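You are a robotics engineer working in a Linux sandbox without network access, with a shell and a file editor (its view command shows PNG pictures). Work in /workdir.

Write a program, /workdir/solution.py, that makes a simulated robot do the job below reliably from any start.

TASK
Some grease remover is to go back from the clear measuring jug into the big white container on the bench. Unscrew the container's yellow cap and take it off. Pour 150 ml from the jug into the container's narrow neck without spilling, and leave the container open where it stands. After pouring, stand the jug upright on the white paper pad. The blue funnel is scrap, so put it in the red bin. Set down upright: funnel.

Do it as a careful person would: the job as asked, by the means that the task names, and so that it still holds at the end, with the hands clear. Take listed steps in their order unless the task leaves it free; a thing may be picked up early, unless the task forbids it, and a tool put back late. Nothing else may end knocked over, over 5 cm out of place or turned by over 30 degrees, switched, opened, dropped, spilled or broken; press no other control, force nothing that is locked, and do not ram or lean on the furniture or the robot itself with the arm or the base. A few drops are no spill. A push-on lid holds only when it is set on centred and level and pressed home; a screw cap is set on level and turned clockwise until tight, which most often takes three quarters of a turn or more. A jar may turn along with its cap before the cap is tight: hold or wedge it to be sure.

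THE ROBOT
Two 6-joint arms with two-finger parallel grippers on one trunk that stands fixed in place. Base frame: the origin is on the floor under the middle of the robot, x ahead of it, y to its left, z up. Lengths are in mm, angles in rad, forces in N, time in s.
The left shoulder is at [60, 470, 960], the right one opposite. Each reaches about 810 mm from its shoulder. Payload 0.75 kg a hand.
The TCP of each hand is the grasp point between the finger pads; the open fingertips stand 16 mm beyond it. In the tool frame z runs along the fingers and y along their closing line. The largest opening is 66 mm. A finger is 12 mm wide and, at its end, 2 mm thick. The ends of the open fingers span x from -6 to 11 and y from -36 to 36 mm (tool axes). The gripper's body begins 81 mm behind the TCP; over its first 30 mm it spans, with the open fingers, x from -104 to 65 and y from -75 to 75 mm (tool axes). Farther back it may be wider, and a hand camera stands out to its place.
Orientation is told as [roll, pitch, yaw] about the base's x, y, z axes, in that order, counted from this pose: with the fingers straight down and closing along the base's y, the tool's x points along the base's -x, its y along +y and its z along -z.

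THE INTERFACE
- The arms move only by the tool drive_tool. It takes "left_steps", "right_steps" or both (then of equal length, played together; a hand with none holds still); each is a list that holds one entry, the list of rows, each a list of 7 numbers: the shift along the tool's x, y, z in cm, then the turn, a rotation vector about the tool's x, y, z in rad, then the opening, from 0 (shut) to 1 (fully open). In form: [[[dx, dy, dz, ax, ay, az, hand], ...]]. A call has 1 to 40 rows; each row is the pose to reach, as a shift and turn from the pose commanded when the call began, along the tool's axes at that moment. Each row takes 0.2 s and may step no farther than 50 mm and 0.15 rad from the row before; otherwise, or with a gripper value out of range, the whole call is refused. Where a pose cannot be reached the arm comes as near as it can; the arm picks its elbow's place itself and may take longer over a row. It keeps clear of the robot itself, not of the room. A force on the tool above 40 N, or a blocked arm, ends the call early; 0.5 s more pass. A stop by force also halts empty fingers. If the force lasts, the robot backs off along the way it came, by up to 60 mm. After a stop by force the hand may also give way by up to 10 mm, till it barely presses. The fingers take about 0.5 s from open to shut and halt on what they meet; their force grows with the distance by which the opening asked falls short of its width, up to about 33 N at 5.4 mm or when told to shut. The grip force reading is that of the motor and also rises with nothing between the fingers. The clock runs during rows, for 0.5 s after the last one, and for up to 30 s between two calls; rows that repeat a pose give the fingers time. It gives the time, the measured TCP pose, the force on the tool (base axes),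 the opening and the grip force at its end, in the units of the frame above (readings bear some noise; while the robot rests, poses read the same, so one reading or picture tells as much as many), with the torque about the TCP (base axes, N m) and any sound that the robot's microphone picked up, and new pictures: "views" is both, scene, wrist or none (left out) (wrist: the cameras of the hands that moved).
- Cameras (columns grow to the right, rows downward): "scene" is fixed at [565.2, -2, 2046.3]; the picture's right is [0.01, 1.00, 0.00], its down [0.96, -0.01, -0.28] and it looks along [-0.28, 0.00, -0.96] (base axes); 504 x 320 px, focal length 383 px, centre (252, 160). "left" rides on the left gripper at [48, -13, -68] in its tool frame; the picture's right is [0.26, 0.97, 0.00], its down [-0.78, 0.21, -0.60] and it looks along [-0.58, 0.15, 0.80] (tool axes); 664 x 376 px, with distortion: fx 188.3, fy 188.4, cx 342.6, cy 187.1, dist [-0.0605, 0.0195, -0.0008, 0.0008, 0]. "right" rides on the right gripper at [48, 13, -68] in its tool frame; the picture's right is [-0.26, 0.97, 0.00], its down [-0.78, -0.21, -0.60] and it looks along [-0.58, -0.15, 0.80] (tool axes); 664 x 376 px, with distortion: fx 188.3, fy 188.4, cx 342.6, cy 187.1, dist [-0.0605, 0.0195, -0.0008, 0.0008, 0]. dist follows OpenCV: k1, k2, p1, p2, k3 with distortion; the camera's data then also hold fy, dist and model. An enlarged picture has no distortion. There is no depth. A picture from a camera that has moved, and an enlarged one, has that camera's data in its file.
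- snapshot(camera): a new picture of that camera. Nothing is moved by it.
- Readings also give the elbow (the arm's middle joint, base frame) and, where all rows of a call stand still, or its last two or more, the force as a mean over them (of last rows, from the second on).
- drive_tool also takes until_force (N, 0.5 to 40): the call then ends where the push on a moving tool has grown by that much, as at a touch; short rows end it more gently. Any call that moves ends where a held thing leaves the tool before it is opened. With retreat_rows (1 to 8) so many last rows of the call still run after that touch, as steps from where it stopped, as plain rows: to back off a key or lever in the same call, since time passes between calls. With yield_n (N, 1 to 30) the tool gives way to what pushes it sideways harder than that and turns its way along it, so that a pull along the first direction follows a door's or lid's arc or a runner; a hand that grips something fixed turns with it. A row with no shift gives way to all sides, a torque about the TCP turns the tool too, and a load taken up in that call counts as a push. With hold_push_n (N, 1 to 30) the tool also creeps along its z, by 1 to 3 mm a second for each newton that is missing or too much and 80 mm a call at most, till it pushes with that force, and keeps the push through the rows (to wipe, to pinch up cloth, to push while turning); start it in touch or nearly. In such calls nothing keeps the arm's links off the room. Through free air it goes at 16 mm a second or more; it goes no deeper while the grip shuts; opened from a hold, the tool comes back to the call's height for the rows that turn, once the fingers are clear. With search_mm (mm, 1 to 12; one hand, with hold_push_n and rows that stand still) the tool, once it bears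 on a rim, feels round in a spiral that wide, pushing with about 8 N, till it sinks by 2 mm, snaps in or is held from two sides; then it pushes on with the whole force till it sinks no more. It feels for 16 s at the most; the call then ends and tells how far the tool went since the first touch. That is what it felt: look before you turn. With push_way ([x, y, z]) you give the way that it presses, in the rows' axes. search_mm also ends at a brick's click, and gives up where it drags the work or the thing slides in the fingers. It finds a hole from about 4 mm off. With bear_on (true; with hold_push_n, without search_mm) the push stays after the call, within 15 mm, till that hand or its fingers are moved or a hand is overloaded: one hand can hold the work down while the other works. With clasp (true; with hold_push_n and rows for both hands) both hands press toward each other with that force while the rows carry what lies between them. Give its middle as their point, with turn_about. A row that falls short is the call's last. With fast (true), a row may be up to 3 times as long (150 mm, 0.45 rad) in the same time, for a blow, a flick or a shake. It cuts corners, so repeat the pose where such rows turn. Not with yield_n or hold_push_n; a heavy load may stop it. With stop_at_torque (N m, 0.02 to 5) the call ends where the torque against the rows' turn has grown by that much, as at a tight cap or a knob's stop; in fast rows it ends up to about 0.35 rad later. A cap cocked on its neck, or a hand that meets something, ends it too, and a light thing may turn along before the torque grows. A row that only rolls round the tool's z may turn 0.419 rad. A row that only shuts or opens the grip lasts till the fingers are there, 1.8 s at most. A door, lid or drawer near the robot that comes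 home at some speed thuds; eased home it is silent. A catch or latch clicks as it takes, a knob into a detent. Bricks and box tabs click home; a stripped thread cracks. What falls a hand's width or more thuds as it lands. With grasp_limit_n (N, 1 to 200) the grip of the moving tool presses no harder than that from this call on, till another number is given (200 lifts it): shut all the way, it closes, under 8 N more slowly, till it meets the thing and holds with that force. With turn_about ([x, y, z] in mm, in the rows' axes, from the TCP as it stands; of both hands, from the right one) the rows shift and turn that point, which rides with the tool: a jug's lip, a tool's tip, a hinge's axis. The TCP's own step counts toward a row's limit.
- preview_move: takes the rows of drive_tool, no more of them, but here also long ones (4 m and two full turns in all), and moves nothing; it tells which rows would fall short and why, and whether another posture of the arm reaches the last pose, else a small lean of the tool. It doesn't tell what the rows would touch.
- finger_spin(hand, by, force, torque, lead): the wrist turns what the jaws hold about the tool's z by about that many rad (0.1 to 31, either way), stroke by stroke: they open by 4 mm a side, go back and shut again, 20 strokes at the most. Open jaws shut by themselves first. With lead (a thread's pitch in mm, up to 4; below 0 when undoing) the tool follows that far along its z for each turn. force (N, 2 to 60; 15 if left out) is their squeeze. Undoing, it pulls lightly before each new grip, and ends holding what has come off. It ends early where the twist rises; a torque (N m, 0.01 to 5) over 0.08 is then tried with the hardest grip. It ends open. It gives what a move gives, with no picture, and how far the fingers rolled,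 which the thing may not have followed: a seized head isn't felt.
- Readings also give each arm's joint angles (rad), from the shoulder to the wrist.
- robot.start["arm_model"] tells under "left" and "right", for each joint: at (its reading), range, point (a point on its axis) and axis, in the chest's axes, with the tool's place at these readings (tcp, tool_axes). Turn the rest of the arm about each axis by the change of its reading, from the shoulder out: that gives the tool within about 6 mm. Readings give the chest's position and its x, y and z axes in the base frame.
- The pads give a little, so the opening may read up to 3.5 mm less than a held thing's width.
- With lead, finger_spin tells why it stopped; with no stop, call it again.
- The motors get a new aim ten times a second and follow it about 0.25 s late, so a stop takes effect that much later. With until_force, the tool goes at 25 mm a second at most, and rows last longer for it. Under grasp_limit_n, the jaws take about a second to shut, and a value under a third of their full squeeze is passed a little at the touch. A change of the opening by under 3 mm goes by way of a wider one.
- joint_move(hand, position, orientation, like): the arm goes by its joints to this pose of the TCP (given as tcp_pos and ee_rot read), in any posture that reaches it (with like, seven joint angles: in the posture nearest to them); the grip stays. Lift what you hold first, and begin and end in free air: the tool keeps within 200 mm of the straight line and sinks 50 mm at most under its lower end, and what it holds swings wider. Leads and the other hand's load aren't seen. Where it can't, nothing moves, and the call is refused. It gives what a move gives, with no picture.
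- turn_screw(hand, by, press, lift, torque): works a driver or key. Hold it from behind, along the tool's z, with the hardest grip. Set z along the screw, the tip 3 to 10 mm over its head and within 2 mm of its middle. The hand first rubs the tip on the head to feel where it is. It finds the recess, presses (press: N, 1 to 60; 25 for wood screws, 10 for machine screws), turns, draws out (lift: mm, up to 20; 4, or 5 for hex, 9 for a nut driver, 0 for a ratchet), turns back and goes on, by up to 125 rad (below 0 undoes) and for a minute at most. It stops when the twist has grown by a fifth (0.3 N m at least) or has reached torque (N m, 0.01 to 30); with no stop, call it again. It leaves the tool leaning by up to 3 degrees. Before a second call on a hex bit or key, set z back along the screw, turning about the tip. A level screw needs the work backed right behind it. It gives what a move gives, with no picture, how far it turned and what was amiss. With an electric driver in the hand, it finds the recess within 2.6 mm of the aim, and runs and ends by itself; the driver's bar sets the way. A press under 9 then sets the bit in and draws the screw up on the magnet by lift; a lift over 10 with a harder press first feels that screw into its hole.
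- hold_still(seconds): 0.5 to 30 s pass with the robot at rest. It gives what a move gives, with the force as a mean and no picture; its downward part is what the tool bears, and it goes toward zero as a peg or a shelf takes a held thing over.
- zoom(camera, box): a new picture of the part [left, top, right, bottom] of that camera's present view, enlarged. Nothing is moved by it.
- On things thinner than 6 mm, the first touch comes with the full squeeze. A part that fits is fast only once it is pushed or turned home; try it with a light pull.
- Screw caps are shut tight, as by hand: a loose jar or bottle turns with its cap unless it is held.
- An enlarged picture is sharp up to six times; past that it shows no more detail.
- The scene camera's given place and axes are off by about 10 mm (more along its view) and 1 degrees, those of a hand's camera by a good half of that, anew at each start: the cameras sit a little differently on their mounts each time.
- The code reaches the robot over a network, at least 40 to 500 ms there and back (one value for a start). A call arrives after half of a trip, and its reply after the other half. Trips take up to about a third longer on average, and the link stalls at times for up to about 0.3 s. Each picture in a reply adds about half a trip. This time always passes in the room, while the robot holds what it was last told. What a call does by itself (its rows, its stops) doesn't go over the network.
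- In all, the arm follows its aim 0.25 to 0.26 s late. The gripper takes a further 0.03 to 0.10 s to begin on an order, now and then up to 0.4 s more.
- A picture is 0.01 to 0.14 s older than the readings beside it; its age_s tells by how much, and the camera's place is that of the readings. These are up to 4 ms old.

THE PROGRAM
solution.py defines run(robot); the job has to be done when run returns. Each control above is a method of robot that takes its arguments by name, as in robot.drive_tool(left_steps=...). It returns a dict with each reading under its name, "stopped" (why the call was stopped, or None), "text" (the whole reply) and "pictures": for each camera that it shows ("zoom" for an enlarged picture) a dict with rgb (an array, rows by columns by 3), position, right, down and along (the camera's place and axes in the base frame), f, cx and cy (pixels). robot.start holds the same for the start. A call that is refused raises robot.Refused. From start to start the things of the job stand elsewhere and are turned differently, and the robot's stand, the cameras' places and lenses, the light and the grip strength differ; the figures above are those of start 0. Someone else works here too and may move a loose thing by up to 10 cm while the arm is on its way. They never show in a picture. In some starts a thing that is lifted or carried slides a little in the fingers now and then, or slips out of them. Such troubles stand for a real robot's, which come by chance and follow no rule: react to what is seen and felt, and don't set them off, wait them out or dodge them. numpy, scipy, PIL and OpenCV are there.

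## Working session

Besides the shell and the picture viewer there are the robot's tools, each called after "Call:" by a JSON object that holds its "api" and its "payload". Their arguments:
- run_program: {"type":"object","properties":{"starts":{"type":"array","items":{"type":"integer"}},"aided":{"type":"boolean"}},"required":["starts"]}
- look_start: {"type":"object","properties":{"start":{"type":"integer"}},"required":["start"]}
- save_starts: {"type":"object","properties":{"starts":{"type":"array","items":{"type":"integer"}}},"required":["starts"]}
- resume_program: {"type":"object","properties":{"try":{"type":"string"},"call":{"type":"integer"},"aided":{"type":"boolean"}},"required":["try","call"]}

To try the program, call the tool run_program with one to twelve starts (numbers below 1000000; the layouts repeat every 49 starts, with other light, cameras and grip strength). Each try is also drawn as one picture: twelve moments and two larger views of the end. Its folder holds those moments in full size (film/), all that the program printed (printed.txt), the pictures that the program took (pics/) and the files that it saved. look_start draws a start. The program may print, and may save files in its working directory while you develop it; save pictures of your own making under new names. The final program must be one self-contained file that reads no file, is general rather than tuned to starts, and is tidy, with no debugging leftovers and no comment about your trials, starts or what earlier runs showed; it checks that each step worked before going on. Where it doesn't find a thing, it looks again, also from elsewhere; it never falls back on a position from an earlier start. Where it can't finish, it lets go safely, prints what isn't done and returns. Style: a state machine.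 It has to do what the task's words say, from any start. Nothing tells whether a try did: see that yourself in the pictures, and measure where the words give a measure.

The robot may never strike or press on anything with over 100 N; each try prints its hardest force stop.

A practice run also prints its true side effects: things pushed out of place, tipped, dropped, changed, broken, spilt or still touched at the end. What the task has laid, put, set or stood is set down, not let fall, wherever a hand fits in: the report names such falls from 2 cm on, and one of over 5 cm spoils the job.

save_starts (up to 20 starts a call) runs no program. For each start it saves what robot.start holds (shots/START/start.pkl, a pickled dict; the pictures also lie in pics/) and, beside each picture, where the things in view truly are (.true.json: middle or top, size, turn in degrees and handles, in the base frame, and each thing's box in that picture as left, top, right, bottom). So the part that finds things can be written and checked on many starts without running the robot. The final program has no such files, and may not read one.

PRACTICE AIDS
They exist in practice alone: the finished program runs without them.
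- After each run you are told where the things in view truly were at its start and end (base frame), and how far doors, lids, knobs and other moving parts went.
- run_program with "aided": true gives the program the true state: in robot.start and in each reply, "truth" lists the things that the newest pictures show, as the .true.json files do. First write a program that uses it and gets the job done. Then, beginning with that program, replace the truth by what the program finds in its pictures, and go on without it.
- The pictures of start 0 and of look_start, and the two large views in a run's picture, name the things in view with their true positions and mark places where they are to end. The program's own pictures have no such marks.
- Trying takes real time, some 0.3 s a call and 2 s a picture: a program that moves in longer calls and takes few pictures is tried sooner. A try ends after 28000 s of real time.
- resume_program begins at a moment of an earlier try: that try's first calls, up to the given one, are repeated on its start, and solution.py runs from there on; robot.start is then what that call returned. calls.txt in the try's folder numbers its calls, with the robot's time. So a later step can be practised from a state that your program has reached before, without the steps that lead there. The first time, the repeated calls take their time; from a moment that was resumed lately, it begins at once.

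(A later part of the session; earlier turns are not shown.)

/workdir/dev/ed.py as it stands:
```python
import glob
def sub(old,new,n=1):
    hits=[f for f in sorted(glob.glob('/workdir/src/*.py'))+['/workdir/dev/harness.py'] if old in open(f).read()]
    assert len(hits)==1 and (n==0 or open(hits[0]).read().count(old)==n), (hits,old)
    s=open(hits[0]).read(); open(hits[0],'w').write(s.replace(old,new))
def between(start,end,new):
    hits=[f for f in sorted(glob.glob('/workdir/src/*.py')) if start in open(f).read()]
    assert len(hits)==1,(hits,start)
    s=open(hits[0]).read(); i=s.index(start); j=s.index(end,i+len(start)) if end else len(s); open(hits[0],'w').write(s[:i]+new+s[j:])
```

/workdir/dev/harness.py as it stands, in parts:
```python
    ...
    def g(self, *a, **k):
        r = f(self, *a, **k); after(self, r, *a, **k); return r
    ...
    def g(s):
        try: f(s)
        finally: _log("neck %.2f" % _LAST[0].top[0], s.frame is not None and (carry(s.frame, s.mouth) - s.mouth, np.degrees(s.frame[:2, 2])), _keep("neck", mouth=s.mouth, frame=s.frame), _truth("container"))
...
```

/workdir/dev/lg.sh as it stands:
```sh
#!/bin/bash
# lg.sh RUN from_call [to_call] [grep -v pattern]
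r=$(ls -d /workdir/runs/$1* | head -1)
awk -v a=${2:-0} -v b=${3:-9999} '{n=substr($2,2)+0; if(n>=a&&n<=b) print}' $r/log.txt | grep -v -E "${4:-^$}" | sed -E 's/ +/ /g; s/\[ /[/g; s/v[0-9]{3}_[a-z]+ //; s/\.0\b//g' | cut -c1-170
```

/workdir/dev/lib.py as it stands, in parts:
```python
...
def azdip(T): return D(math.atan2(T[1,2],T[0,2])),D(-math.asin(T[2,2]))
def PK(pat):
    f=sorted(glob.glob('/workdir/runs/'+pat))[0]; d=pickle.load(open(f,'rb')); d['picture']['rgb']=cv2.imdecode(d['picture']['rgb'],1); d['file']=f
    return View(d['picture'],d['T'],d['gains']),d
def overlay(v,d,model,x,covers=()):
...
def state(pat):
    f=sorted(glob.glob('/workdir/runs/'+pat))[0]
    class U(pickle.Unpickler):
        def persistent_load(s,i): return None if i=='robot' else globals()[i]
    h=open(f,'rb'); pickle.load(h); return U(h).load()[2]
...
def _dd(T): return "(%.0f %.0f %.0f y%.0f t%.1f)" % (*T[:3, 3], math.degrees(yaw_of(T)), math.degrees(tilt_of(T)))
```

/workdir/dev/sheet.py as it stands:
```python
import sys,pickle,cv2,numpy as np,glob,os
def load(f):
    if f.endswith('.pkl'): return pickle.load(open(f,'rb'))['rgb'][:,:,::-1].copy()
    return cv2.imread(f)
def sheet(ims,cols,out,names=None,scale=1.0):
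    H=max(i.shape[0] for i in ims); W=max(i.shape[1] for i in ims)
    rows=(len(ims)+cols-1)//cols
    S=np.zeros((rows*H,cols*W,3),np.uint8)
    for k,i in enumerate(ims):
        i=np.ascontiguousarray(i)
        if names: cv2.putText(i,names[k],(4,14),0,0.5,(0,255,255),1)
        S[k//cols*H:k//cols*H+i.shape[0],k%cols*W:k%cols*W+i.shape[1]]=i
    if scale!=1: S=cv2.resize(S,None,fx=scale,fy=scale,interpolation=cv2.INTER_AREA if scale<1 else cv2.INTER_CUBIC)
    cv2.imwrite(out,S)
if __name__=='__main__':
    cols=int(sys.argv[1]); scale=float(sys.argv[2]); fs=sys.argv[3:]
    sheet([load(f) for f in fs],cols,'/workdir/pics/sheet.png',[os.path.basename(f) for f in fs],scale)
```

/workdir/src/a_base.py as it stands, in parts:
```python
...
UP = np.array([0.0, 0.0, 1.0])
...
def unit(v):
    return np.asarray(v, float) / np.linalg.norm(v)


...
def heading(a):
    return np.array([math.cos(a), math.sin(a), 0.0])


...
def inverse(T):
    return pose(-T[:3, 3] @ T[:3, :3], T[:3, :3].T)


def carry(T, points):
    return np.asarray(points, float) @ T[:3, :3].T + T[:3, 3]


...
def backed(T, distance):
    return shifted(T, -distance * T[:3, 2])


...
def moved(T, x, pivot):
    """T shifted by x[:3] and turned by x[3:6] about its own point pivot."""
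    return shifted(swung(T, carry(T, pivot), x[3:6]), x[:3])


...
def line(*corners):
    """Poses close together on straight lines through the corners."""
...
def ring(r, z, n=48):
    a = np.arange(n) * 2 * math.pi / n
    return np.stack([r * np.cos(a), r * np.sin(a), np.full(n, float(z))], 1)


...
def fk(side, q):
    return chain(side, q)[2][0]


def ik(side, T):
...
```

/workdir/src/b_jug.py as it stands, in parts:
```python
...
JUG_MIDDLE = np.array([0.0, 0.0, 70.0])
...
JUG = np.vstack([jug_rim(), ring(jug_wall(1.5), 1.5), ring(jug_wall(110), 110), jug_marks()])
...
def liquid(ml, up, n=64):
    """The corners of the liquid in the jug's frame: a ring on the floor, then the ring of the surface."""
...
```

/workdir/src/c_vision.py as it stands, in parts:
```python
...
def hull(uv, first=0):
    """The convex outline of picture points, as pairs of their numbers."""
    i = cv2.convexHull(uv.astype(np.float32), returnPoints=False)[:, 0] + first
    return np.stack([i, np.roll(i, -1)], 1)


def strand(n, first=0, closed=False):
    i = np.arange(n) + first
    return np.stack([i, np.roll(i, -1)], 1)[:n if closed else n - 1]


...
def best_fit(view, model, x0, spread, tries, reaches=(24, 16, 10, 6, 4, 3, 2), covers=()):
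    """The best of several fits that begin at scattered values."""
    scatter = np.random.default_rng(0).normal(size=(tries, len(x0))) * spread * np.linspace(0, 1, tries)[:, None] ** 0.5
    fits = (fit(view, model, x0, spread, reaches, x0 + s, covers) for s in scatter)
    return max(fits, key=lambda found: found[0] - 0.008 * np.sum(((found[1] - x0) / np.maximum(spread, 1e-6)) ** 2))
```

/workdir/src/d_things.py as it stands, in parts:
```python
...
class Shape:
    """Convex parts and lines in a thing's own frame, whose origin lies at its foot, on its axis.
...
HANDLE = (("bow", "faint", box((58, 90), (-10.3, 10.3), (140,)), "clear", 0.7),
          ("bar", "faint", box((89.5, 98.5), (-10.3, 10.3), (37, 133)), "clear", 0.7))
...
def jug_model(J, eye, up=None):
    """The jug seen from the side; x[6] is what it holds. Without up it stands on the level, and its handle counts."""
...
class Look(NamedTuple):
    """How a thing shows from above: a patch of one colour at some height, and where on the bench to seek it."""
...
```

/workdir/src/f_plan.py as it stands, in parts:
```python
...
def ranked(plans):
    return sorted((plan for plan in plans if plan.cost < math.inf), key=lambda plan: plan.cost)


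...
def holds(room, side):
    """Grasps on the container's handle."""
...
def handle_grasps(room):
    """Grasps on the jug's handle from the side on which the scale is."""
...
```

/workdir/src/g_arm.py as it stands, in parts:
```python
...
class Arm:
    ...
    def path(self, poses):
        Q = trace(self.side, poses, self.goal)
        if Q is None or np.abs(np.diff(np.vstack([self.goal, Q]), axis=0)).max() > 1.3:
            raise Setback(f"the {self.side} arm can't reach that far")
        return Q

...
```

```bash
cd /workdir; for s in 3 6 12 15 30 34; do echo == $s; grep -E "gauge|SETBACK|grip right|STOP|refine right jug" runs/031_start$s/log.txt | sed -E 's/ +/ /g; s/\[ /[/g; s/v[0-9]+_[a-z]+ //' | cut -c1-130 | head -17; done; python3 dev/sheet.py 4 0.55 $(ls runs/031_start3/v*gauge.jpg | head -2) $(ls runs/031_start{15,30,34}/v*gauge.jpg | head -14)
```

```text
== 3
 19.6 #12 refine right jug 0.60 d [-24.24 16.51 3.42] (391 -287 803 y81 t1.6) jug=[395.0, -270.0, 872.0] y81.0 t0
 24.4 #15 refine right jug 0.63 d [-0.55 -0.27 -3.39] (390 -290 801 y82 t2.0) jug=[395.0, -270.0, 872.0] y81.0 t0
 30.0 #19 grip right [406. -196. 930.] err [-1.3 2.7 0.4] 1.1deg w 21.7 F [0.2, -0.1, 6.3] bend 1.33
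 43.8 #22 grip right [363. -370. 932.] err [-0.4 2.3 2.7] 1.0deg w 46.0 F [3.1, 1.9, 1.4] bend 1.89
 64.5 #33 gauge 0.34 ml 414.9 d [-15.55 26.23 -3.1 ] (410 -275 797 y-114 t4.2) jug=[395.0, -300.0, 872.0] y-113.0 t0
 64.5 #33 SETBACK the jug is not where it was
 89.5 #44 gauge 0.31 ml 421.4 d [-16.28 25.68 -1.89] (410 -276 798 y-113 t3.7) jug=[395.0, -300.0, 872.0] y-113.0 t0
 89.5 #44 SETBACK the jug is not where it was
 114.5 #55 gauge 0.34 ml 438.3 d [-16.81 26.33 -5.52] (406 -274 795 y-113 t5.8) jug=[395.0, -300.0, 872.0] y-113.0 t0
 114.5 #55 SETBACK the jug is not where it was
 139.8 #66 gauge 0.33 ml 451.7 d [-17.35 27.68 -4.13] (407 -273 796 y-113 t4.5) jug=[395.0, -300.0, 872.0] y-113.0 t0
 139.8 #66 SETBACK the jug is not where it was
== 6
 20.0 #11 gauge 0.65 ml 306.9 d [-2.95 3.43 14.72] (286 -231 815 y4 t3.5) jug=[305.0, -243.0, 872.0] y7.0 t0
 23.8 #13 gauge 0.59 ml 314.4 d [-0.4 -0.45 -0.57] (286 -232 814 y3 t3.0) jug=[305.0, -243.0, 872.0] y7.0 t0
 29.1 #16 gauge 0.16 ml 302.1 d [1.85 1.67 -7.07] (287 -229 807 y3 t4.1) jug=[305.0, -243.0, 872.0] y7.0 t0
 32.7 #18 grip right [387. -230. 907.] err [1.8 -0.9 1.6] 0.6deg w 9.6 F [0.9, -3.0, 5.3] bend 1.96
 53.9 #34 grip right [420. -589. 907.] err [-1.6 -1.9 1.6] 2.5deg w 33.3 F [-0.4, -0.4, -6.1] bend 2.38
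== 12
 16.5 #11 refine right jug 0.74 d [-7.8 -27.71 2.83] (342 -271 803 y-85 t1.3) jug=[350.0, -287.0, 872.0] y-85.0 t0
 21.0 #15 refine right jug 0.45 d [1.82 0.2 3.36] (343 -267 808 y-85 t2.6) jug=[350.0, -287.0, 872.0] y-85.0 t0
 25.1 #18 grip right [355. -361. 936.] err [0.5 -0.4 0.5] 0.2deg w 21.8 F [4.0, 2.9, 10.6] bend 1.86
 29.9 #20 grip right [412. -336. 936.] err [1.7 -0.8 1.1] 0.4deg w 45.8 F [-0.1, -0.5, -0.8] bend 1.60
 48.4 #31 gauge 0.56 ml 321.3 d [11.37 -25.27 4.55] (368 -268 805 y-49 t1.7) jug=[362.0, -283.0, 872.0] y-46.0 t0
 52.0 #33 gauge 0.58 ml 302.7 d [-1.35 -4.15 2.95] (367 -271 808 y-48 t2.1) jug=[362.0, -283.0, 872.0] y-46.0 t0
 58.2 #35 gauge 0.20 ml 301.7 d [3.72 -5.89 -4.53] (370 -276 803 y-49 t2.3) jug=[362.0, -283.0, 872.0] y-46.0 t0
 61.7 #37 grip right [432. -344. 898.] err [0.3 -0.1 -1.6] 0.9deg w 5.6 F [-8.4, -3.6, 5.9] bend 2.37
 84.8 #58 grip right [560. -359. 905.] err [3. 4.3 6.9] 1.7deg w 32.4 F [7.5, 1.7, -11.6] bend 2.04
== 15
 20.1 #10 refine right jug 0.73 d [-18.45 1.02 1.33] (391 -263 802 y95 t2.5) jug=[382.0, -248.0, 872.0] y98.0 t0
 25.7 #13 refine right jug 0.65 d [-1.52 0.03 -0.85] (390 -264 802 y97 t2.8) jug=[382.0, -248.0, 872.0] y98.0 t0
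 31.4 #16 grip right [374. -171. 931.] err [-0.3 0.8 1.5] 0.4deg w 21.8 F [-0.8, -0.1, 5.4] bend 1.40
 45.0 #19 grip right [353. -346. 934.] err [-0.2 -0.8 4. ] 0.7deg w 45.8 F [1.7, 0.7, 1.8] bend 1.86
 69.0 #30 gauge 0.58 ml 245.3 d [-17.17 -1.77 9.22] (386 -262 809 y-112 t2.3) jug=[373.0, -274.0, 872.0] y-111.0 t0
 73.2 #32 gauge 0.54 ml 248.9 d [-0.26 -0.75 -0.78] (385 -263 808 y-113 t2.1) jug=[373.0, -274.0, 872.0] y-111.0 t0
 79.0 #34 gauge 0.09 ml 244.2 d [2.65 -2.31 -6.87] (389 -266 802 y-113 t2.7) jug=[373.0, -274.0, 872.0] y-111.0 t0
 83.4 #36 grip right [347. -355. 900.] err [0.2 -1.3 0.1] 0.5deg w 10.7 F [-4.4, -3.4, 6.6] bend 2.40
 111.5 #53 grip right [603. -365. 915.] err [0.5 -5.2 7. ] 1.8deg w 32.5 F [3.4, 0.6, -7.0] bend 1.88
== 30
 19.8 #11 refine right jug 0.77 d [-0.87 16.12 1.77] (375 -280 802 y-177 t2.4) jug=[354.0, -272.0, 872.0] y-179.0 t0
 24.9 #14 refine right jug 0.74 d [-0.71 3.1 1.18] (374 -277 804 y-178 t2.3) jug=[354.0, -272.0, 872.0] y-179.0 t0
 30.4 #17 grip right [283. -276. 933.] err [1.1 0. 0.3] 0.3deg w 21.8 F [-1.4, -0.1, 6.1] bend 1.93
 41.8 #20 grip right [439. -330. 935.] err [-0.2 2. 1.6] 0.5deg w 46.0 F [-12.4, -5.7, -2.5] bend 1.54
 66.9 #31 gauge 0.68 ml 305.4 d [-6.72 11.72 -10.03] (372 -276 790 y-42 t3.1) jug=[384.0, -273.0, 872.0] y-43.0 t0
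 71.0 #33 gauge 0.64 ml 301.8 d [1. -0.48 1.86] (373 -276 792 y-42 t2.9) jug=[384.0, -273.0, 872.0] y-43.0 t0
 77.6 #35 gauge 0.23 ml 304.3 d [-9.28 15.29 0.65] (363 -259 792 y-42 t1.2) jug=[384.0, -273.0, 872.0] y-43.0 t0
 81.8 #37 grip right [446. -335. 887.] err [-0.2 0.3 -1. ] 0.3deg w 0.0 F [-7.3, -1.5, 5.1] bend 2.27
 81.8 #37 SETBACK the right hand does not have the jug
 83.5 #38 grip right [446. -335. 887.] err [-0.2 0.3 -1. ] 0.3deg w 23.9 F [-7.5, -1.0, 4.5] bend 2.27
 108.5 #49 gauge 0.73 ml 301.6 d [-7.27 11.36 -10.69] (375 -274 789 y-33 t2.9) jug=[389.0, -269.0, 872.0] y-34.0 t0
 112.5 #51 gauge 0.62 ml 303.1 d [0.69 0.84 1.25] (376 -273 791 y-31 t3.0) jug=[389.0, -269.0, 872.0] y-34.0 t0
 119.2 #54 gauge 0.24 ml 315.5 d [-10.72 6.67 0.08] (363 -266 791 y-32 t2.3) jug=[389.0, -269.0, 872.0] y-34.0 t0
 123.5 #56 grip right [462. -316. 886.] err [1.6 0.1 -0.7] 0.5deg w 0.0 F [-6.6, -0.3, 6.2] bend 2.10
 123.5 #56 SETBACK the right hand does not have the jug
 125.1 #57 grip right [461. -316. 885.] err [1.2 0.3 -1.6] 0.4deg w 23.9 F [-5.0, -0.5, 1.8] bend 2.10
 150.2 #68 gauge 0.74 ml 300.2 d [-3.52 10.3 -9.66] (383 -270 790 y-22 t2.7) jug=[394.0, -262.0, 872.0] y-23.0 t0
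== 34
 25.2 #14 gauge 0.57 ml 438.5 d [-10.07 6.49 1.79] (397 -214 802 y11 t1.7) jug=[403.0, -217.0, 872.0] y13.0 t0
 29.1 #16 gauge 0.52 ml 499.3 d [1.84 -1.32 -0.04] (399 -215 802 y11 t1.9) jug=[403.0, -217.0, 872.0] y13.0 t0
 35.1 #19 gauge 0.15 ml 431.5 d [5.45 0.86 5.65] (405 -214 807 y11 t1.9) jug=[403.0, -217.0, 872.0] y13.0 t0
 38.9 #21 grip right [494. -196. 896.] err [1. -0.6 -0.5] 0.8deg w 8.4 F [-9.7, -2.3, 4.8] bend 1.33
 67.4 #42 grip right [600. -487. 899.] err [-0.3 -2.6 8.4] 1.3deg w 33.6 F [0.4, 0.1, 0.4] bend 1.85
```

View /workdir/pics/sheet.png

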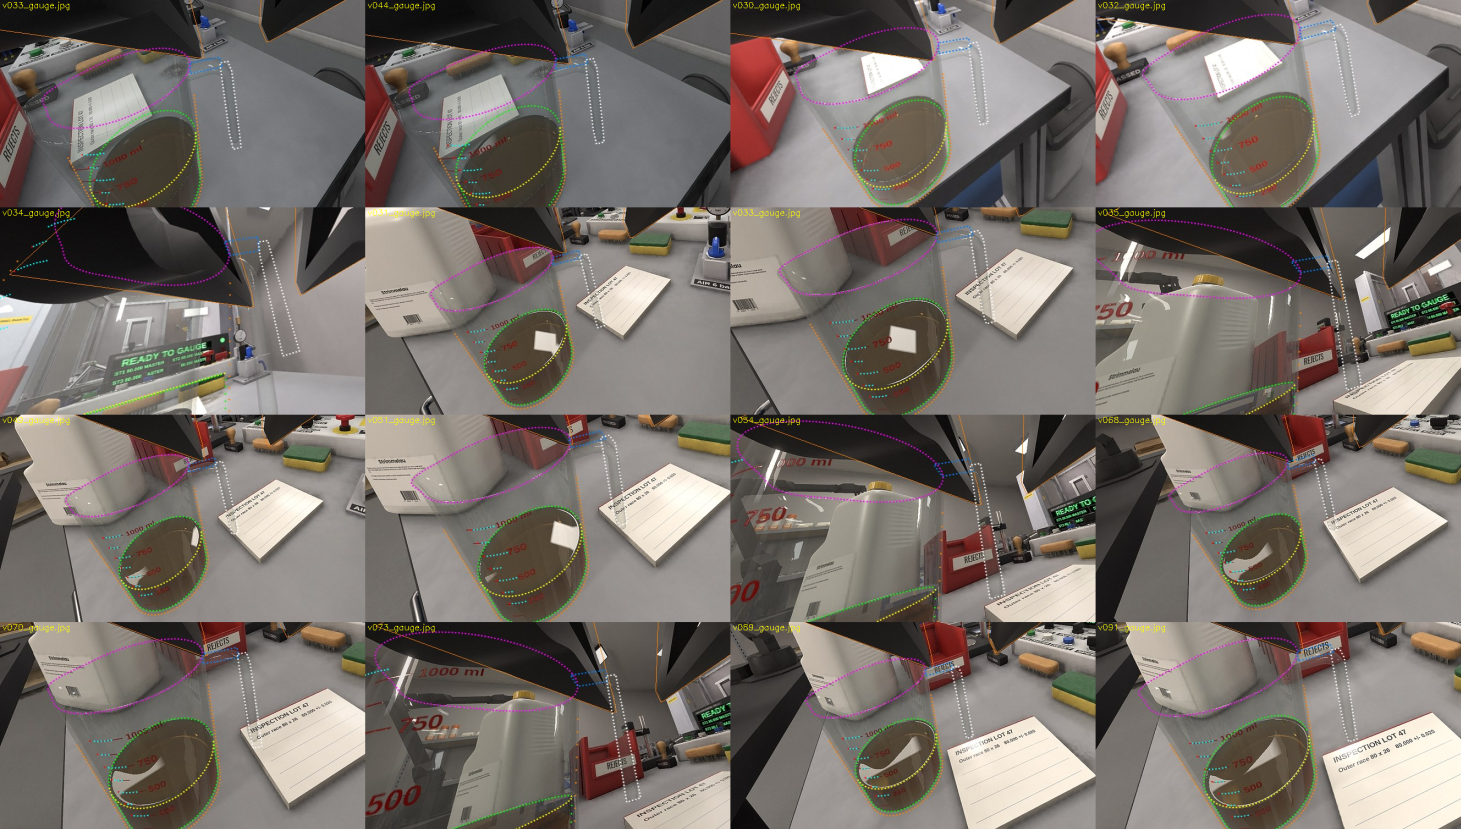

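```bash
cd /workdir; python3 dev/sheet.py 2 1.1 runs/031_start3/v033_gauge.jpg runs/031_start34/v016_gauge.jpg runs/031_start15/v032_gauge.jpg runs/026_start2/v091_gauge.jpg; dev/lg.sh 031_start30 76 132 "examine|  mv" | tail -22
```

```text
 164.4 #76 STOP stopped in row 7 (right hand): the held thing left the tool; the commanded pose is now the measured one
 166.8 #76 SETBACK the right arm did not get through: stopped in row 7 (right hand): the held thing left the tool; the commanded pose is now the measured one
 168.2 #77 grip right [464. -305. 934.] err [-0.2 0.2 -0.2] 0.5deg w 33 F [-6.8, -0.6, 4.8] bend 2.04
 168.2 #77 STATE survey cpu 39 real 256
 176.7 #86 STATE choose cpu 46 real 287
 176.7 #86 STATE take_jug cpu 46 real 287
 196.7 #89 gauge 0.75 ml 316.6 d [-2.69 10.63 -9.58] (418 -254 791 y-15 t2.8) jug=[429, -245, 872] y-16 t0
 200.7 #91 gauge 0.69 ml 320.2 d [-3.18 0.62 -0.65] (415 -254 790 y-15 t2.6) jug=[429, -245, 872] y-16 t0
 207.1 #94 gauge 0.43 ml 307.7 d [-5.76 9.88 -1.06] (408 -243 789 y-16 t1.9) jug=[429, -245, 872] y-16 t0
 211.4 #96 grip right [510. -272. 885.] err [0.9 0.4 1.1] 0.6deg w 9.6 F [-12.6, -1.1, 5.3] bend 1.71
 213.8 #97 STATE choose cpu 49 real 318
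 213.8 #97 STATE stand_jug cpu 49 real 318
 213.8 #97 plan stand the jug on the pad right 0.1
 243 #119 grip right [569. -437. 895.] err [5.6 -1.7 9. ] 2.0deg w 32.5 F [4.2, 0.4, -9.8] bend 2.04
 244.7 #120 STATE survey cpu 51 real 358
 251 #128 STATE choose cpu 58 real 382
 251 #128 STATE take_jug cpu 58 real 382
 264.2 #130 gauge 0.61 ml 279 d [-18.17 22.31 2.38] (561 -354 802 y-82 t2.5) jug=[571, -361, 881] y-81 t0
 268.2 #132 gauge 0.67 ml 272 d [2.53 1.64 1.53] (564 -353 804 y-81 t3) jug=[571, -361, 881] y-81 t0
 268.2 #132 SETBACK the right arm can't reach that far
```

View /workdir/pics/sheet.png

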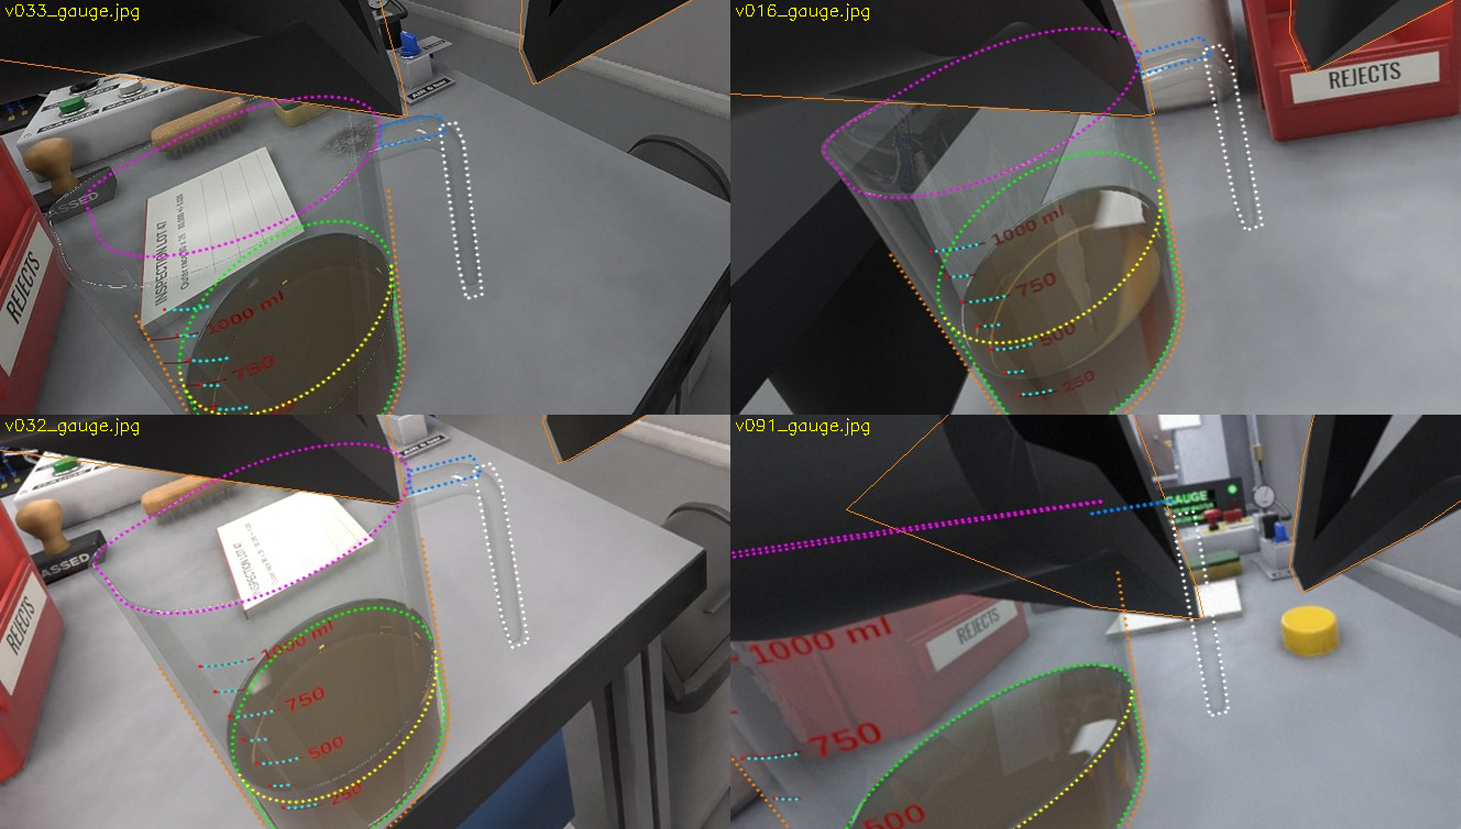

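```bash
cd /workdir; dev/lg.sh 031_start30 97 128 | grep -v "mv right \[5[67]" | cut -c1-160; dev/lg.sh 031_start12 38 50 | head -12;  python3 dev/sheet.py 4 0.7 $(ls runs/031_start30/v10*_{pad,jug}.jpg runs/031_start12/v04*_{pad,jug}.jpg runs/031_start15/v04*_{pad,jug}.jpg 2>/dev/null)
```

```text
 213.8 #97 mv right [507. -272. 935.] err [-1.4 0.4 -8.9] 1.7deg w 9.6 F [10, -0.6, -12.9] bend 1.71
 213.8 #97 STATE choose cpu 49 real 318
 213.8 #97 STATE stand_jug cpu 49 real 318
 213.8 #97 plan stand the jug on the pad right 0.1
 221 #101 examine scene pad (544 -339 800 y-11 t0) -> 1.00 (548 -341 800 y-12 t0) pad=[541, -319, 804] y-12 t0
 221 #102 examine scene jug (543 -339 859 y-81 t0.7) -> 0.39 (540 -317 859 y-81 t0.7) jug=[565, -365, 944] y-81 t8
 243 #119 grip right [569. -437. 895.] err [5.6 -1.7 9. ] 2.0deg w 32.5 F [4.2, 0.4, -9.8] bend 2.04
 244.7 #120 mv right [511. -444. 904.] err [-0.2 2.3 -0.2] 0.8deg w 32.5 F [10.1, 0.3, -9.6] bend 2.26
 244.7 #120 STATE survey cpu 51 real 358
 251 #121 mv right [244. -625. 1153.] err [-4.2 3.8 -1.9] 1.6deg w 32.5 F [-4, 4.9, -9.9] bend 1.53
 251 #123 examine scene container (358 8 800 y124 t0) -> 0.79 (358 8 800 y124 t0) container=[356, 23, 941] y124 t0
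 251 #125 examine scene jug (550 -340 800 y-81 t0) -> 0.70 (580 -373 800 y-81 t0) jug=[571, -361, 881] y-81 t0
 251 #126 examine scene pad (544 -339 800 y-11 t0) -> 1.00 (548 -341 800 y-12 t0) pad=[541, -319, 804] y-12 t0
 251 #127 examine scene funnel (452 343 800 y-108 t0) -> 0.93 (452 343 800 y-108 t0) funnel=[449, 344, 862] y-108 t0
 251 #128 examine scene bin (559 27 800 y0 t0) -> 0.82 (559 27 800 y0 t0) bin=[555, 42, 804] y0 tNone
 251 #128 STATE choose cpu 58 real 382
 251 #128 STATE take_jug cpu 58 real 382
 64 #38 mv right [429. -342. 952.] err [-2.5 2.2 -7.7] 2.1deg w 5.6 F [1.4, 0, -18.1] bend 2.38
 64 #38 STATE choose cpu 18 real 98
 64 #38 STATE stand_jug cpu 18 real 98
 64 #38 plan stand the jug on the pad right 0
 66.8 #39 mv right [549. -335. 967.] err [0.5 -3.2 -4.2] 0.7deg w 5.6 F [-13.1, -5.2, -1.5] bend 2.05
 67.9 #40 mv right [549. -330. 953.] err [1.3 2.1 2.1] 0.3deg w 5.6 F [2.1, 1, 4.1] bend 2.05
 68.7 #41 mv right [550. -333. 950.] err [0.2 -1.4 -0.6] 0.6deg w 5.6 F [1.4, -1.4, 0.2] bend 2.05
 68.7 #42 examine scene pad (528 -236 800 y-12 t0) -> 0.80 (528 -236 800 y-13 t0) pad=[527, -269, 804] y-13 t0
 68.7 #44 examine scene jug (530 -237 858 y-81 t0.6) -> 0.57 (522 -205 858 y-80 t0.6) jug=[522, -243, 934] y-81 t6
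 73.2 #45 mv right [555. -366. 940.] err [-1.9 -1.9 -1.1] 0.2deg w 5.6 F [3.9, 1.8, 4.2] bend 2.07
 74 #46 mv right [554. -363. 928.] err [-2.4 0.5 -2.7] 0.8deg w 5.6 F [-11.5, -5.1, 2.6] bend 2.07
 74.8 #47 mv right [556. -363. 925.] err [-1.2 0.7 -1.6] 0.5deg w 5.6 F [-10.6, -3.5, 3.1] bend 2.06
```

View /workdir/pics/sheet.png

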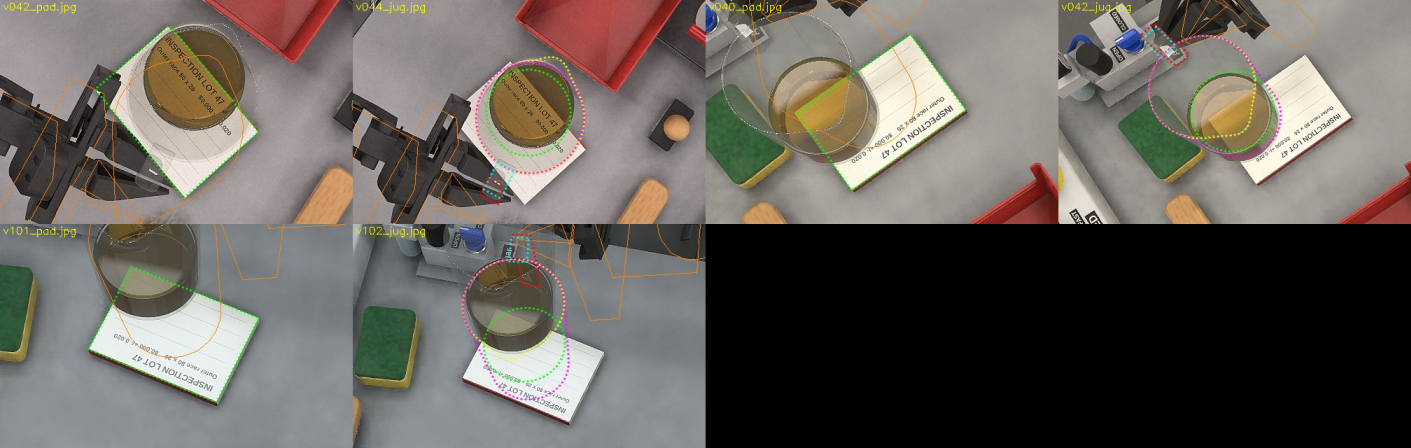

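```bash
cd /workdir; cat > /tmp/e.py <<'E'
exec(open('/workdir/dev/ed.py').read())
between('def jug_model(','class Look(','''def jug_model(J, eye, up=None):
    """The jug seen from the side; x[6] is what it holds.

    Without up it stands on the level and is seen from higher up, where the liquid's far edge and the handle show well.
    """
    handle = Shape(*HANDLE)
    low = len(JUG)
    marks = 192 + 6 * np.arange(7)[:, None]
    near = ring(1, 0, 64) @ unit(carry(inverse(J), eye) * [1, 1, 0]) > 0.17
    weights = {"liquid": 1, "level": 1, "rim": 1, "marks": 1, "ends": 0.3, "wall": 1, "far": 0.3}
    if up is None:
        weights.update(handle.weights, liquid=2.5, level=0.3, far=0)

    def points(x):
        K = moved(J, x, JUG_MIDDLE)
        return carry(K, np.vstack([JUG, liquid(x[6], UP if up is None else up @ K[:3, :3]), handle.points]))

    def curves(uv, reach):
        surface = strand(64, low + 64, True)
        body, wall = hull(uv[low:low + 128], low), hull(uv[96:192], 96)
        found = [(10, "rim", "glint", strand(96, 0, True)), (10, "marks", "tick", (marks[:, None] + strand(4)).reshape(-1, 2)),
                 (6, "ends", "tick end", marks + [4, 5]), (4, "wall", "edge", wall[(wall < 144).any(1)])]
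        if up is None:
            found += [(99, "liquid", "liquid", body), (4, "level", "glint", surface[near])]
            found += [(6, name, kind, s + low + 128) for name, kind, s in handle.curves(uv[low + 128:], reach)]
        else:
            found += [(99, "liquid", "liquid", body[(body < low + 64).any(1)]), (4, "far", "edge", surface[~near]),
                      (99, "level", "liquid", surface[near & np.roll(near, -1)])]
        return [curve for widest, *curve in found if reach <= widest]
    return points, curves, weights


''')
E
python3 /tmp/e.py; cat > dev/tg.py <<'E'
exec(open('/workdir/dev/lib.py').read())
ims=[]
for pat in sys.argv[1:]:
  for f in sorted(glob.glob('/workdir/runs/'+pat+'_gauge.pk')):
    v,d=PK(f[len('/workdir/runs/'):]); g=d['guess']; e=carry(inverse(g),v.p); t0=time.time()
    near=e[2]<180; reach=8 if near else 18
    m=jug_model(g,v.p); sp=[reach]*3+([.025]*3+[15] if near else [.05]*3+[40])
    sc,x=best_fit(v,m,[0]*6+[305 if near else 350],sp,round(2*reach),(40,24,16,10,10,6,6,4,3,2),d['covers']); T=moved(g,x,JUG_MIDDLE)
    tr=[t for t in d['truth'] if 'jug' in t['name']]; ax=np.array(tr[0]['centre'])-14*heading(math.radians(tr[0]['yaw']))-UP*72 if tr else np.zeros(3)
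    print(f[14:-9],'eye',e.round(0),'%.2f ml %.0f'%(sc,x[6]),'d(jug frame)',(x[:3]@g[:3,:3]).round(0),_dd(T),'hand err',(T[:3,3]-ax).round(0),'%.1fs'%(time.time()-t0))
    im=overlay(v,d,m,x,d['covers']); cv2.imwrite('/tmp/g%02d.jpg'%len(ims),im); ims.append('/tmp/g%02d.jpg'%len(ims))
E
python3 dev/tg.py '031_start3/v0[34]*' '031_start6/*' '031_start12/*' '031_start15/*' '031_start30/v0*' '031_start34/*' '026*/*' '030_start15/*' '030_start12/v03*' '030_start3/*'
```

```text
031_start3/v033 eye [  64. -195.  246.] 0.52 ml 350 d(jug frame) [-18. -28.  -7.] (409 -275 793 y-114 t2.6) hand err [ 9. 12. -7.] 1.9s
031_start3/v044 eye [  64. -199.  239.] 0.46 ml 368 d(jug frame) [-18. -26. -11.] (411 -275 789 y-114 t3.3) hand err [ 10.  12. -11.] 2.0s
031_start6/v011 eye [  62. -194.  246.] 0.66 ml 306 d(jug frame) [-3.  5. 13.] (286 -230 813 y4 t3.0) hand err [-5. 15. 13.] 2.0s
031_start6/v013 eye [  64. -199.  241.] 0.61 ml 323 d(jug frame) [-2.  3. -5.] (285 -230 810 y5 t1.9) hand err [-6. 15. 10.] 2.0s
031_start6/v016 eye [  84. -120.   64.] 0.21 ml 288 d(jug frame) [ 2.  3. 12.] (287 -227 827 y3 t4.7) hand err [-4. 18. 27.] 0.8s
031_start12/v031 eye [  59. -195.  240.] 0.74 ml 303 d(jug frame) [ 27. -12.   8.] (367 -269 808 y-48 t2.3) hand err [15.  4.  8.] 2.2s
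031_start12/v033 eye [  60. -191.  243.] 0.57 ml 329 d(jug frame) [ 0. -0. -2.] (368 -269 802 y-53 t1.2) hand err [15.  4.  2.] 2.0s
031_start12/v035 eye [  80. -112.   68.] 0.16 ml 298 d(jug frame) [ 5.  1. -4.] (372 -276 804 y-49 t2.2) hand err [20. -3.  4.] 0.8s
031_start15/v030 eye [  72. -196.  239.] 0.71 ml 310 d(jug frame) [  7. -15.   8.] (386 -262 808 y-113 t2.0) hand err [ 8. -1.  8.] 2.2s
031_start15/v032 eye [  68. -193.  243.] 0.68 ml 308 d(jug frame) [ 1.  0. -1.] (385 -263 808 y-113 t2.0) hand err [ 7. -2.  8.] 2.2s
031_start15/v034 eye [  90. -112.   67.] 0.13 ml 299 d(jug frame) [-3.  1. -9.] (390 -263 800 y-113 t4.4) hand err [12. -2. -0.] 0.8s
031_start30/v031 eye [  64. -193.  233.] 0.71 ml 272 d(jug frame) [-13.   4. -10.] (372 -276 790 y-42 t3.1) hand err [ -2. -13. -10.] 2.2s
031_start30/v033 eye [  66. -195.  234.] 0.66 ml 271 d(jug frame) [1. 0. 2.] (373 -276 792 y-43 t2.8) hand err [ -1. -13.  -8.] 2.3s
031_start30/v035 eye [  84. -105.   59.] 0.14 ml 315 d(jug frame) [15.  2.  7.] (386 -286 800 y-42 t3.9) hand err [ 13. -22.  -0.] 0.8s
031_start30/v049 eye [  67. -191.  232.] 0.81 ml 305 d(jug frame) [-12.   6. -11.] (375 -274 789 y-33 t3.0) hand err [ -2. -13. -11.] 2.4s
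031_start30/v051 eye [  64. -194.  233.] 0.70 ml 306 d(jug frame) [0. 1. 1.] (376 -273 790 y-36 t2.8) hand err [ -2. -12. -10.] 2.4s
031_start30/v054 eye [  85. -108.   60.] 0.23 ml 306 d(jug frame) [-6.  6.  4.] (376 -266 794 y-30 t4.4) hand err [-2. -5. -6.] 0.8s
031_start30/v068 eye [  64. -192.  232.] 0.80 ml 303 d(jug frame) [ -7.   8. -10.] (383 -270 790 y-22 t2.8) hand err [  1. -14. -10.] 2.2s
031_start30/v070 eye [  64. -195.  231.] 0.71 ml 306 d(jug frame) [-3. -0. -0.] (379 -270 790 y-22 t2.8) hand err [ -2. -13. -10.] 2.3s
031_start30/v073 eye [  86. -107.   60.] 0.20 ml 314 d(jug frame) [-11.   2.   1.] (369 -264 790 y-25 t2.9) hand err [-13.  -7. -10.] 0.8s
031_start30/v089 eye [  64. -185.  232.] 0.76 ml 301 d(jug frame) [-5.  9. -9.] (419 -254 791 y-15 t2.8) hand err [  3. -13.  -9.] 2.3s
031_start30/v091 eye [  67. -193.  232.] 0.73 ml 303 d(jug frame) [-3. -0. -0.] (415 -254 790 y-15 t2.6) hand err [ -1. -13. -10.] 2.3s
031_start30/v094 eye [  85. -109.   59.] 0.38 ml 299 d(jug frame) [-8.  8. -1.] (408 -243 789 y-16 t1.8) hand err [ -8.  -2. -11.] 0.8s
031_start34/v014 eye [  68. -186.  245.] 0.66 ml 306 d(jug frame) [-8.  9.  2.] (397 -213 802 y11 t1.6) hand err [8. 7. 2.] 2.2s
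031_start34/v016 eye [  67. -194.  239.] 0.60 ml 307 d(jug frame) [ 1. -1. -1.] (399 -214 800 y6 t1.8) hand err [10.  6.  0.] 2.3s
031_start34/v019 eye [  85. -115.   72.] 0.13 ml 295 d(jug frame) [-5.  3. -1.] (391 -213 801 y10 t2.0) hand err [1. 7. 1.] 0.8s
026_start2/v091 eye [  85. -143.  142.] 0.53 ml 308 d(jug frame) [-14.  -7.   6.] (316 -220 806 y-92 t2.1) hand err [7. 6. 6.] 0.9s
026_start2/v093 eye [  83. -141.  144.] 0.50 ml 291 d(jug frame) [ 1. -0.  0.] (315 -220 807 y-91 t2.9) hand err [6. 6. 7.] 1.0s
030_start15/v032 eye [  86. -153.  132.] 0.59 ml 287 d(jug frame) [  4. -22.   6.] (383 -256 806 y-110 t2.1) hand err [2. 4. 6.] 0.9s
030_start15/v034 eye [  90. -149.  133.] 0.60 ml 309 d(jug frame) [  3. -10.  11.] (383 -255 806 y-112 t2.0) hand err [3. 5. 6.] 1.0s
030_start15/v036 eye [  88. -149.  132.] 0.57 ml 310 d(jug frame) [ 1.  0. -1.] (384 -256 805 y-111 t2.0) hand err [3. 4. 5.] 0.9s
030_start12/v030 eye [  76. -147.  132.] 0.61 ml 310 d(jug frame) [ 32. -19.  -0.] (365 -278 800 y-47 t0.5) hand err [12. -6. -0.] 0.9s
030_start12/v032 eye [  79. -148.  132.] 0.55 ml 307 d(jug frame) [1. 2. 2.] (368 -277 801 y-40 t1.2) hand err [15. -5.  1.] 0.9s
030_start3/v032 eye [  79. -149.  137.] 0.40 ml 332 d(jug frame) [-15. -29.  -6.] (403 -283 794 y-111 t1.5) hand err [ 5.  8. -6.] 0.8s
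030_start3/v051 eye [  87. -151.  133.] 0.42 ml 300 d(jug frame) [-13. -34.  -1.] (399 -283 799 y-113 t0.5) hand err [ 0.  7. -1.] 0.8s
```

```bash
cd /workdir; cat > dev/t1.py <<'E'
exec(open('/workdir/dev/lib.py').read())
np.set_printoptions(precision=2)
v,d=PK('031_start30/v132_gauge.pk'); q=d['joints']['right']; g=d['guess']; print(q,_dd(g))
a=state('031_start30/state_128_take*'); p=ranked(handle_grasps(a.room))[0]; print(p.cost,azdip(p.grip)); print(p.path[::2])
G=g@p.grip
for T in line(fk('right',q),backed(G,70),backed(G,45)): print([x for x in ik('right',T)])
E
python3 dev/t1.py
```

```text
[ 0.07 -0.21  2.06  0.01  0.68 -0.09] (561 -354 802 y-82 t2.5)
15.443914456876097 (90, 26)
[[-0.05 -0.15  2.02  0.19  0.67 -0.31]
 [-0.08 -0.08  2.17  0.61  0.29 -0.75]
 [-0.11  0.07  2.27  2.31  0.3  -2.47]
 [-0.1   0.26  2.21  2.64  0.49 -2.81]
 [-0.07  0.4   2.06  2.69  0.47 -2.83]]
[array([ 0.07, -0.21,  2.06,  0.01,  0.68, -0.09])]
[array([ 0.05, -0.19,  2.15,  0.06,  0.48, -0.15])]
[array([ 0.03, -0.15,  2.22,  0.19,  0.27, -0.3 ]), array([ 0.03, -0.15,  2.22, -2.95, -0.27,  2.84])]
[array([ 0.01, -0.09,  2.28,  1.09,  0.09, -1.21]), array([ 0.01, -0.09,  2.28, -2.05, -0.09,  1.93])]
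[array([-0.  , -0.  ,  2.33,  2.64,  0.21, -2.76]), array([-0.  , -0.  ,  2.33, -0.51, -0.21,  0.38])]
[array([-0.02,  0.11,  2.35,  2.83,  0.44, -2.97]), array([-0.02,  0.11,  2.35, -0.31, -0.44,  0.17])]
[array([-0.02,  0.15,  2.32,  2.85,  0.44, -2.98]), array([-0.02,  0.15,  2.32, -0.3 , -0.44,  0.16])]
[array([-0.01,  0.19,  2.28,  2.86,  0.45, -2.99]), array([-0.01,  0.19,  2.28, -0.28, -0.45,  0.15])]
```

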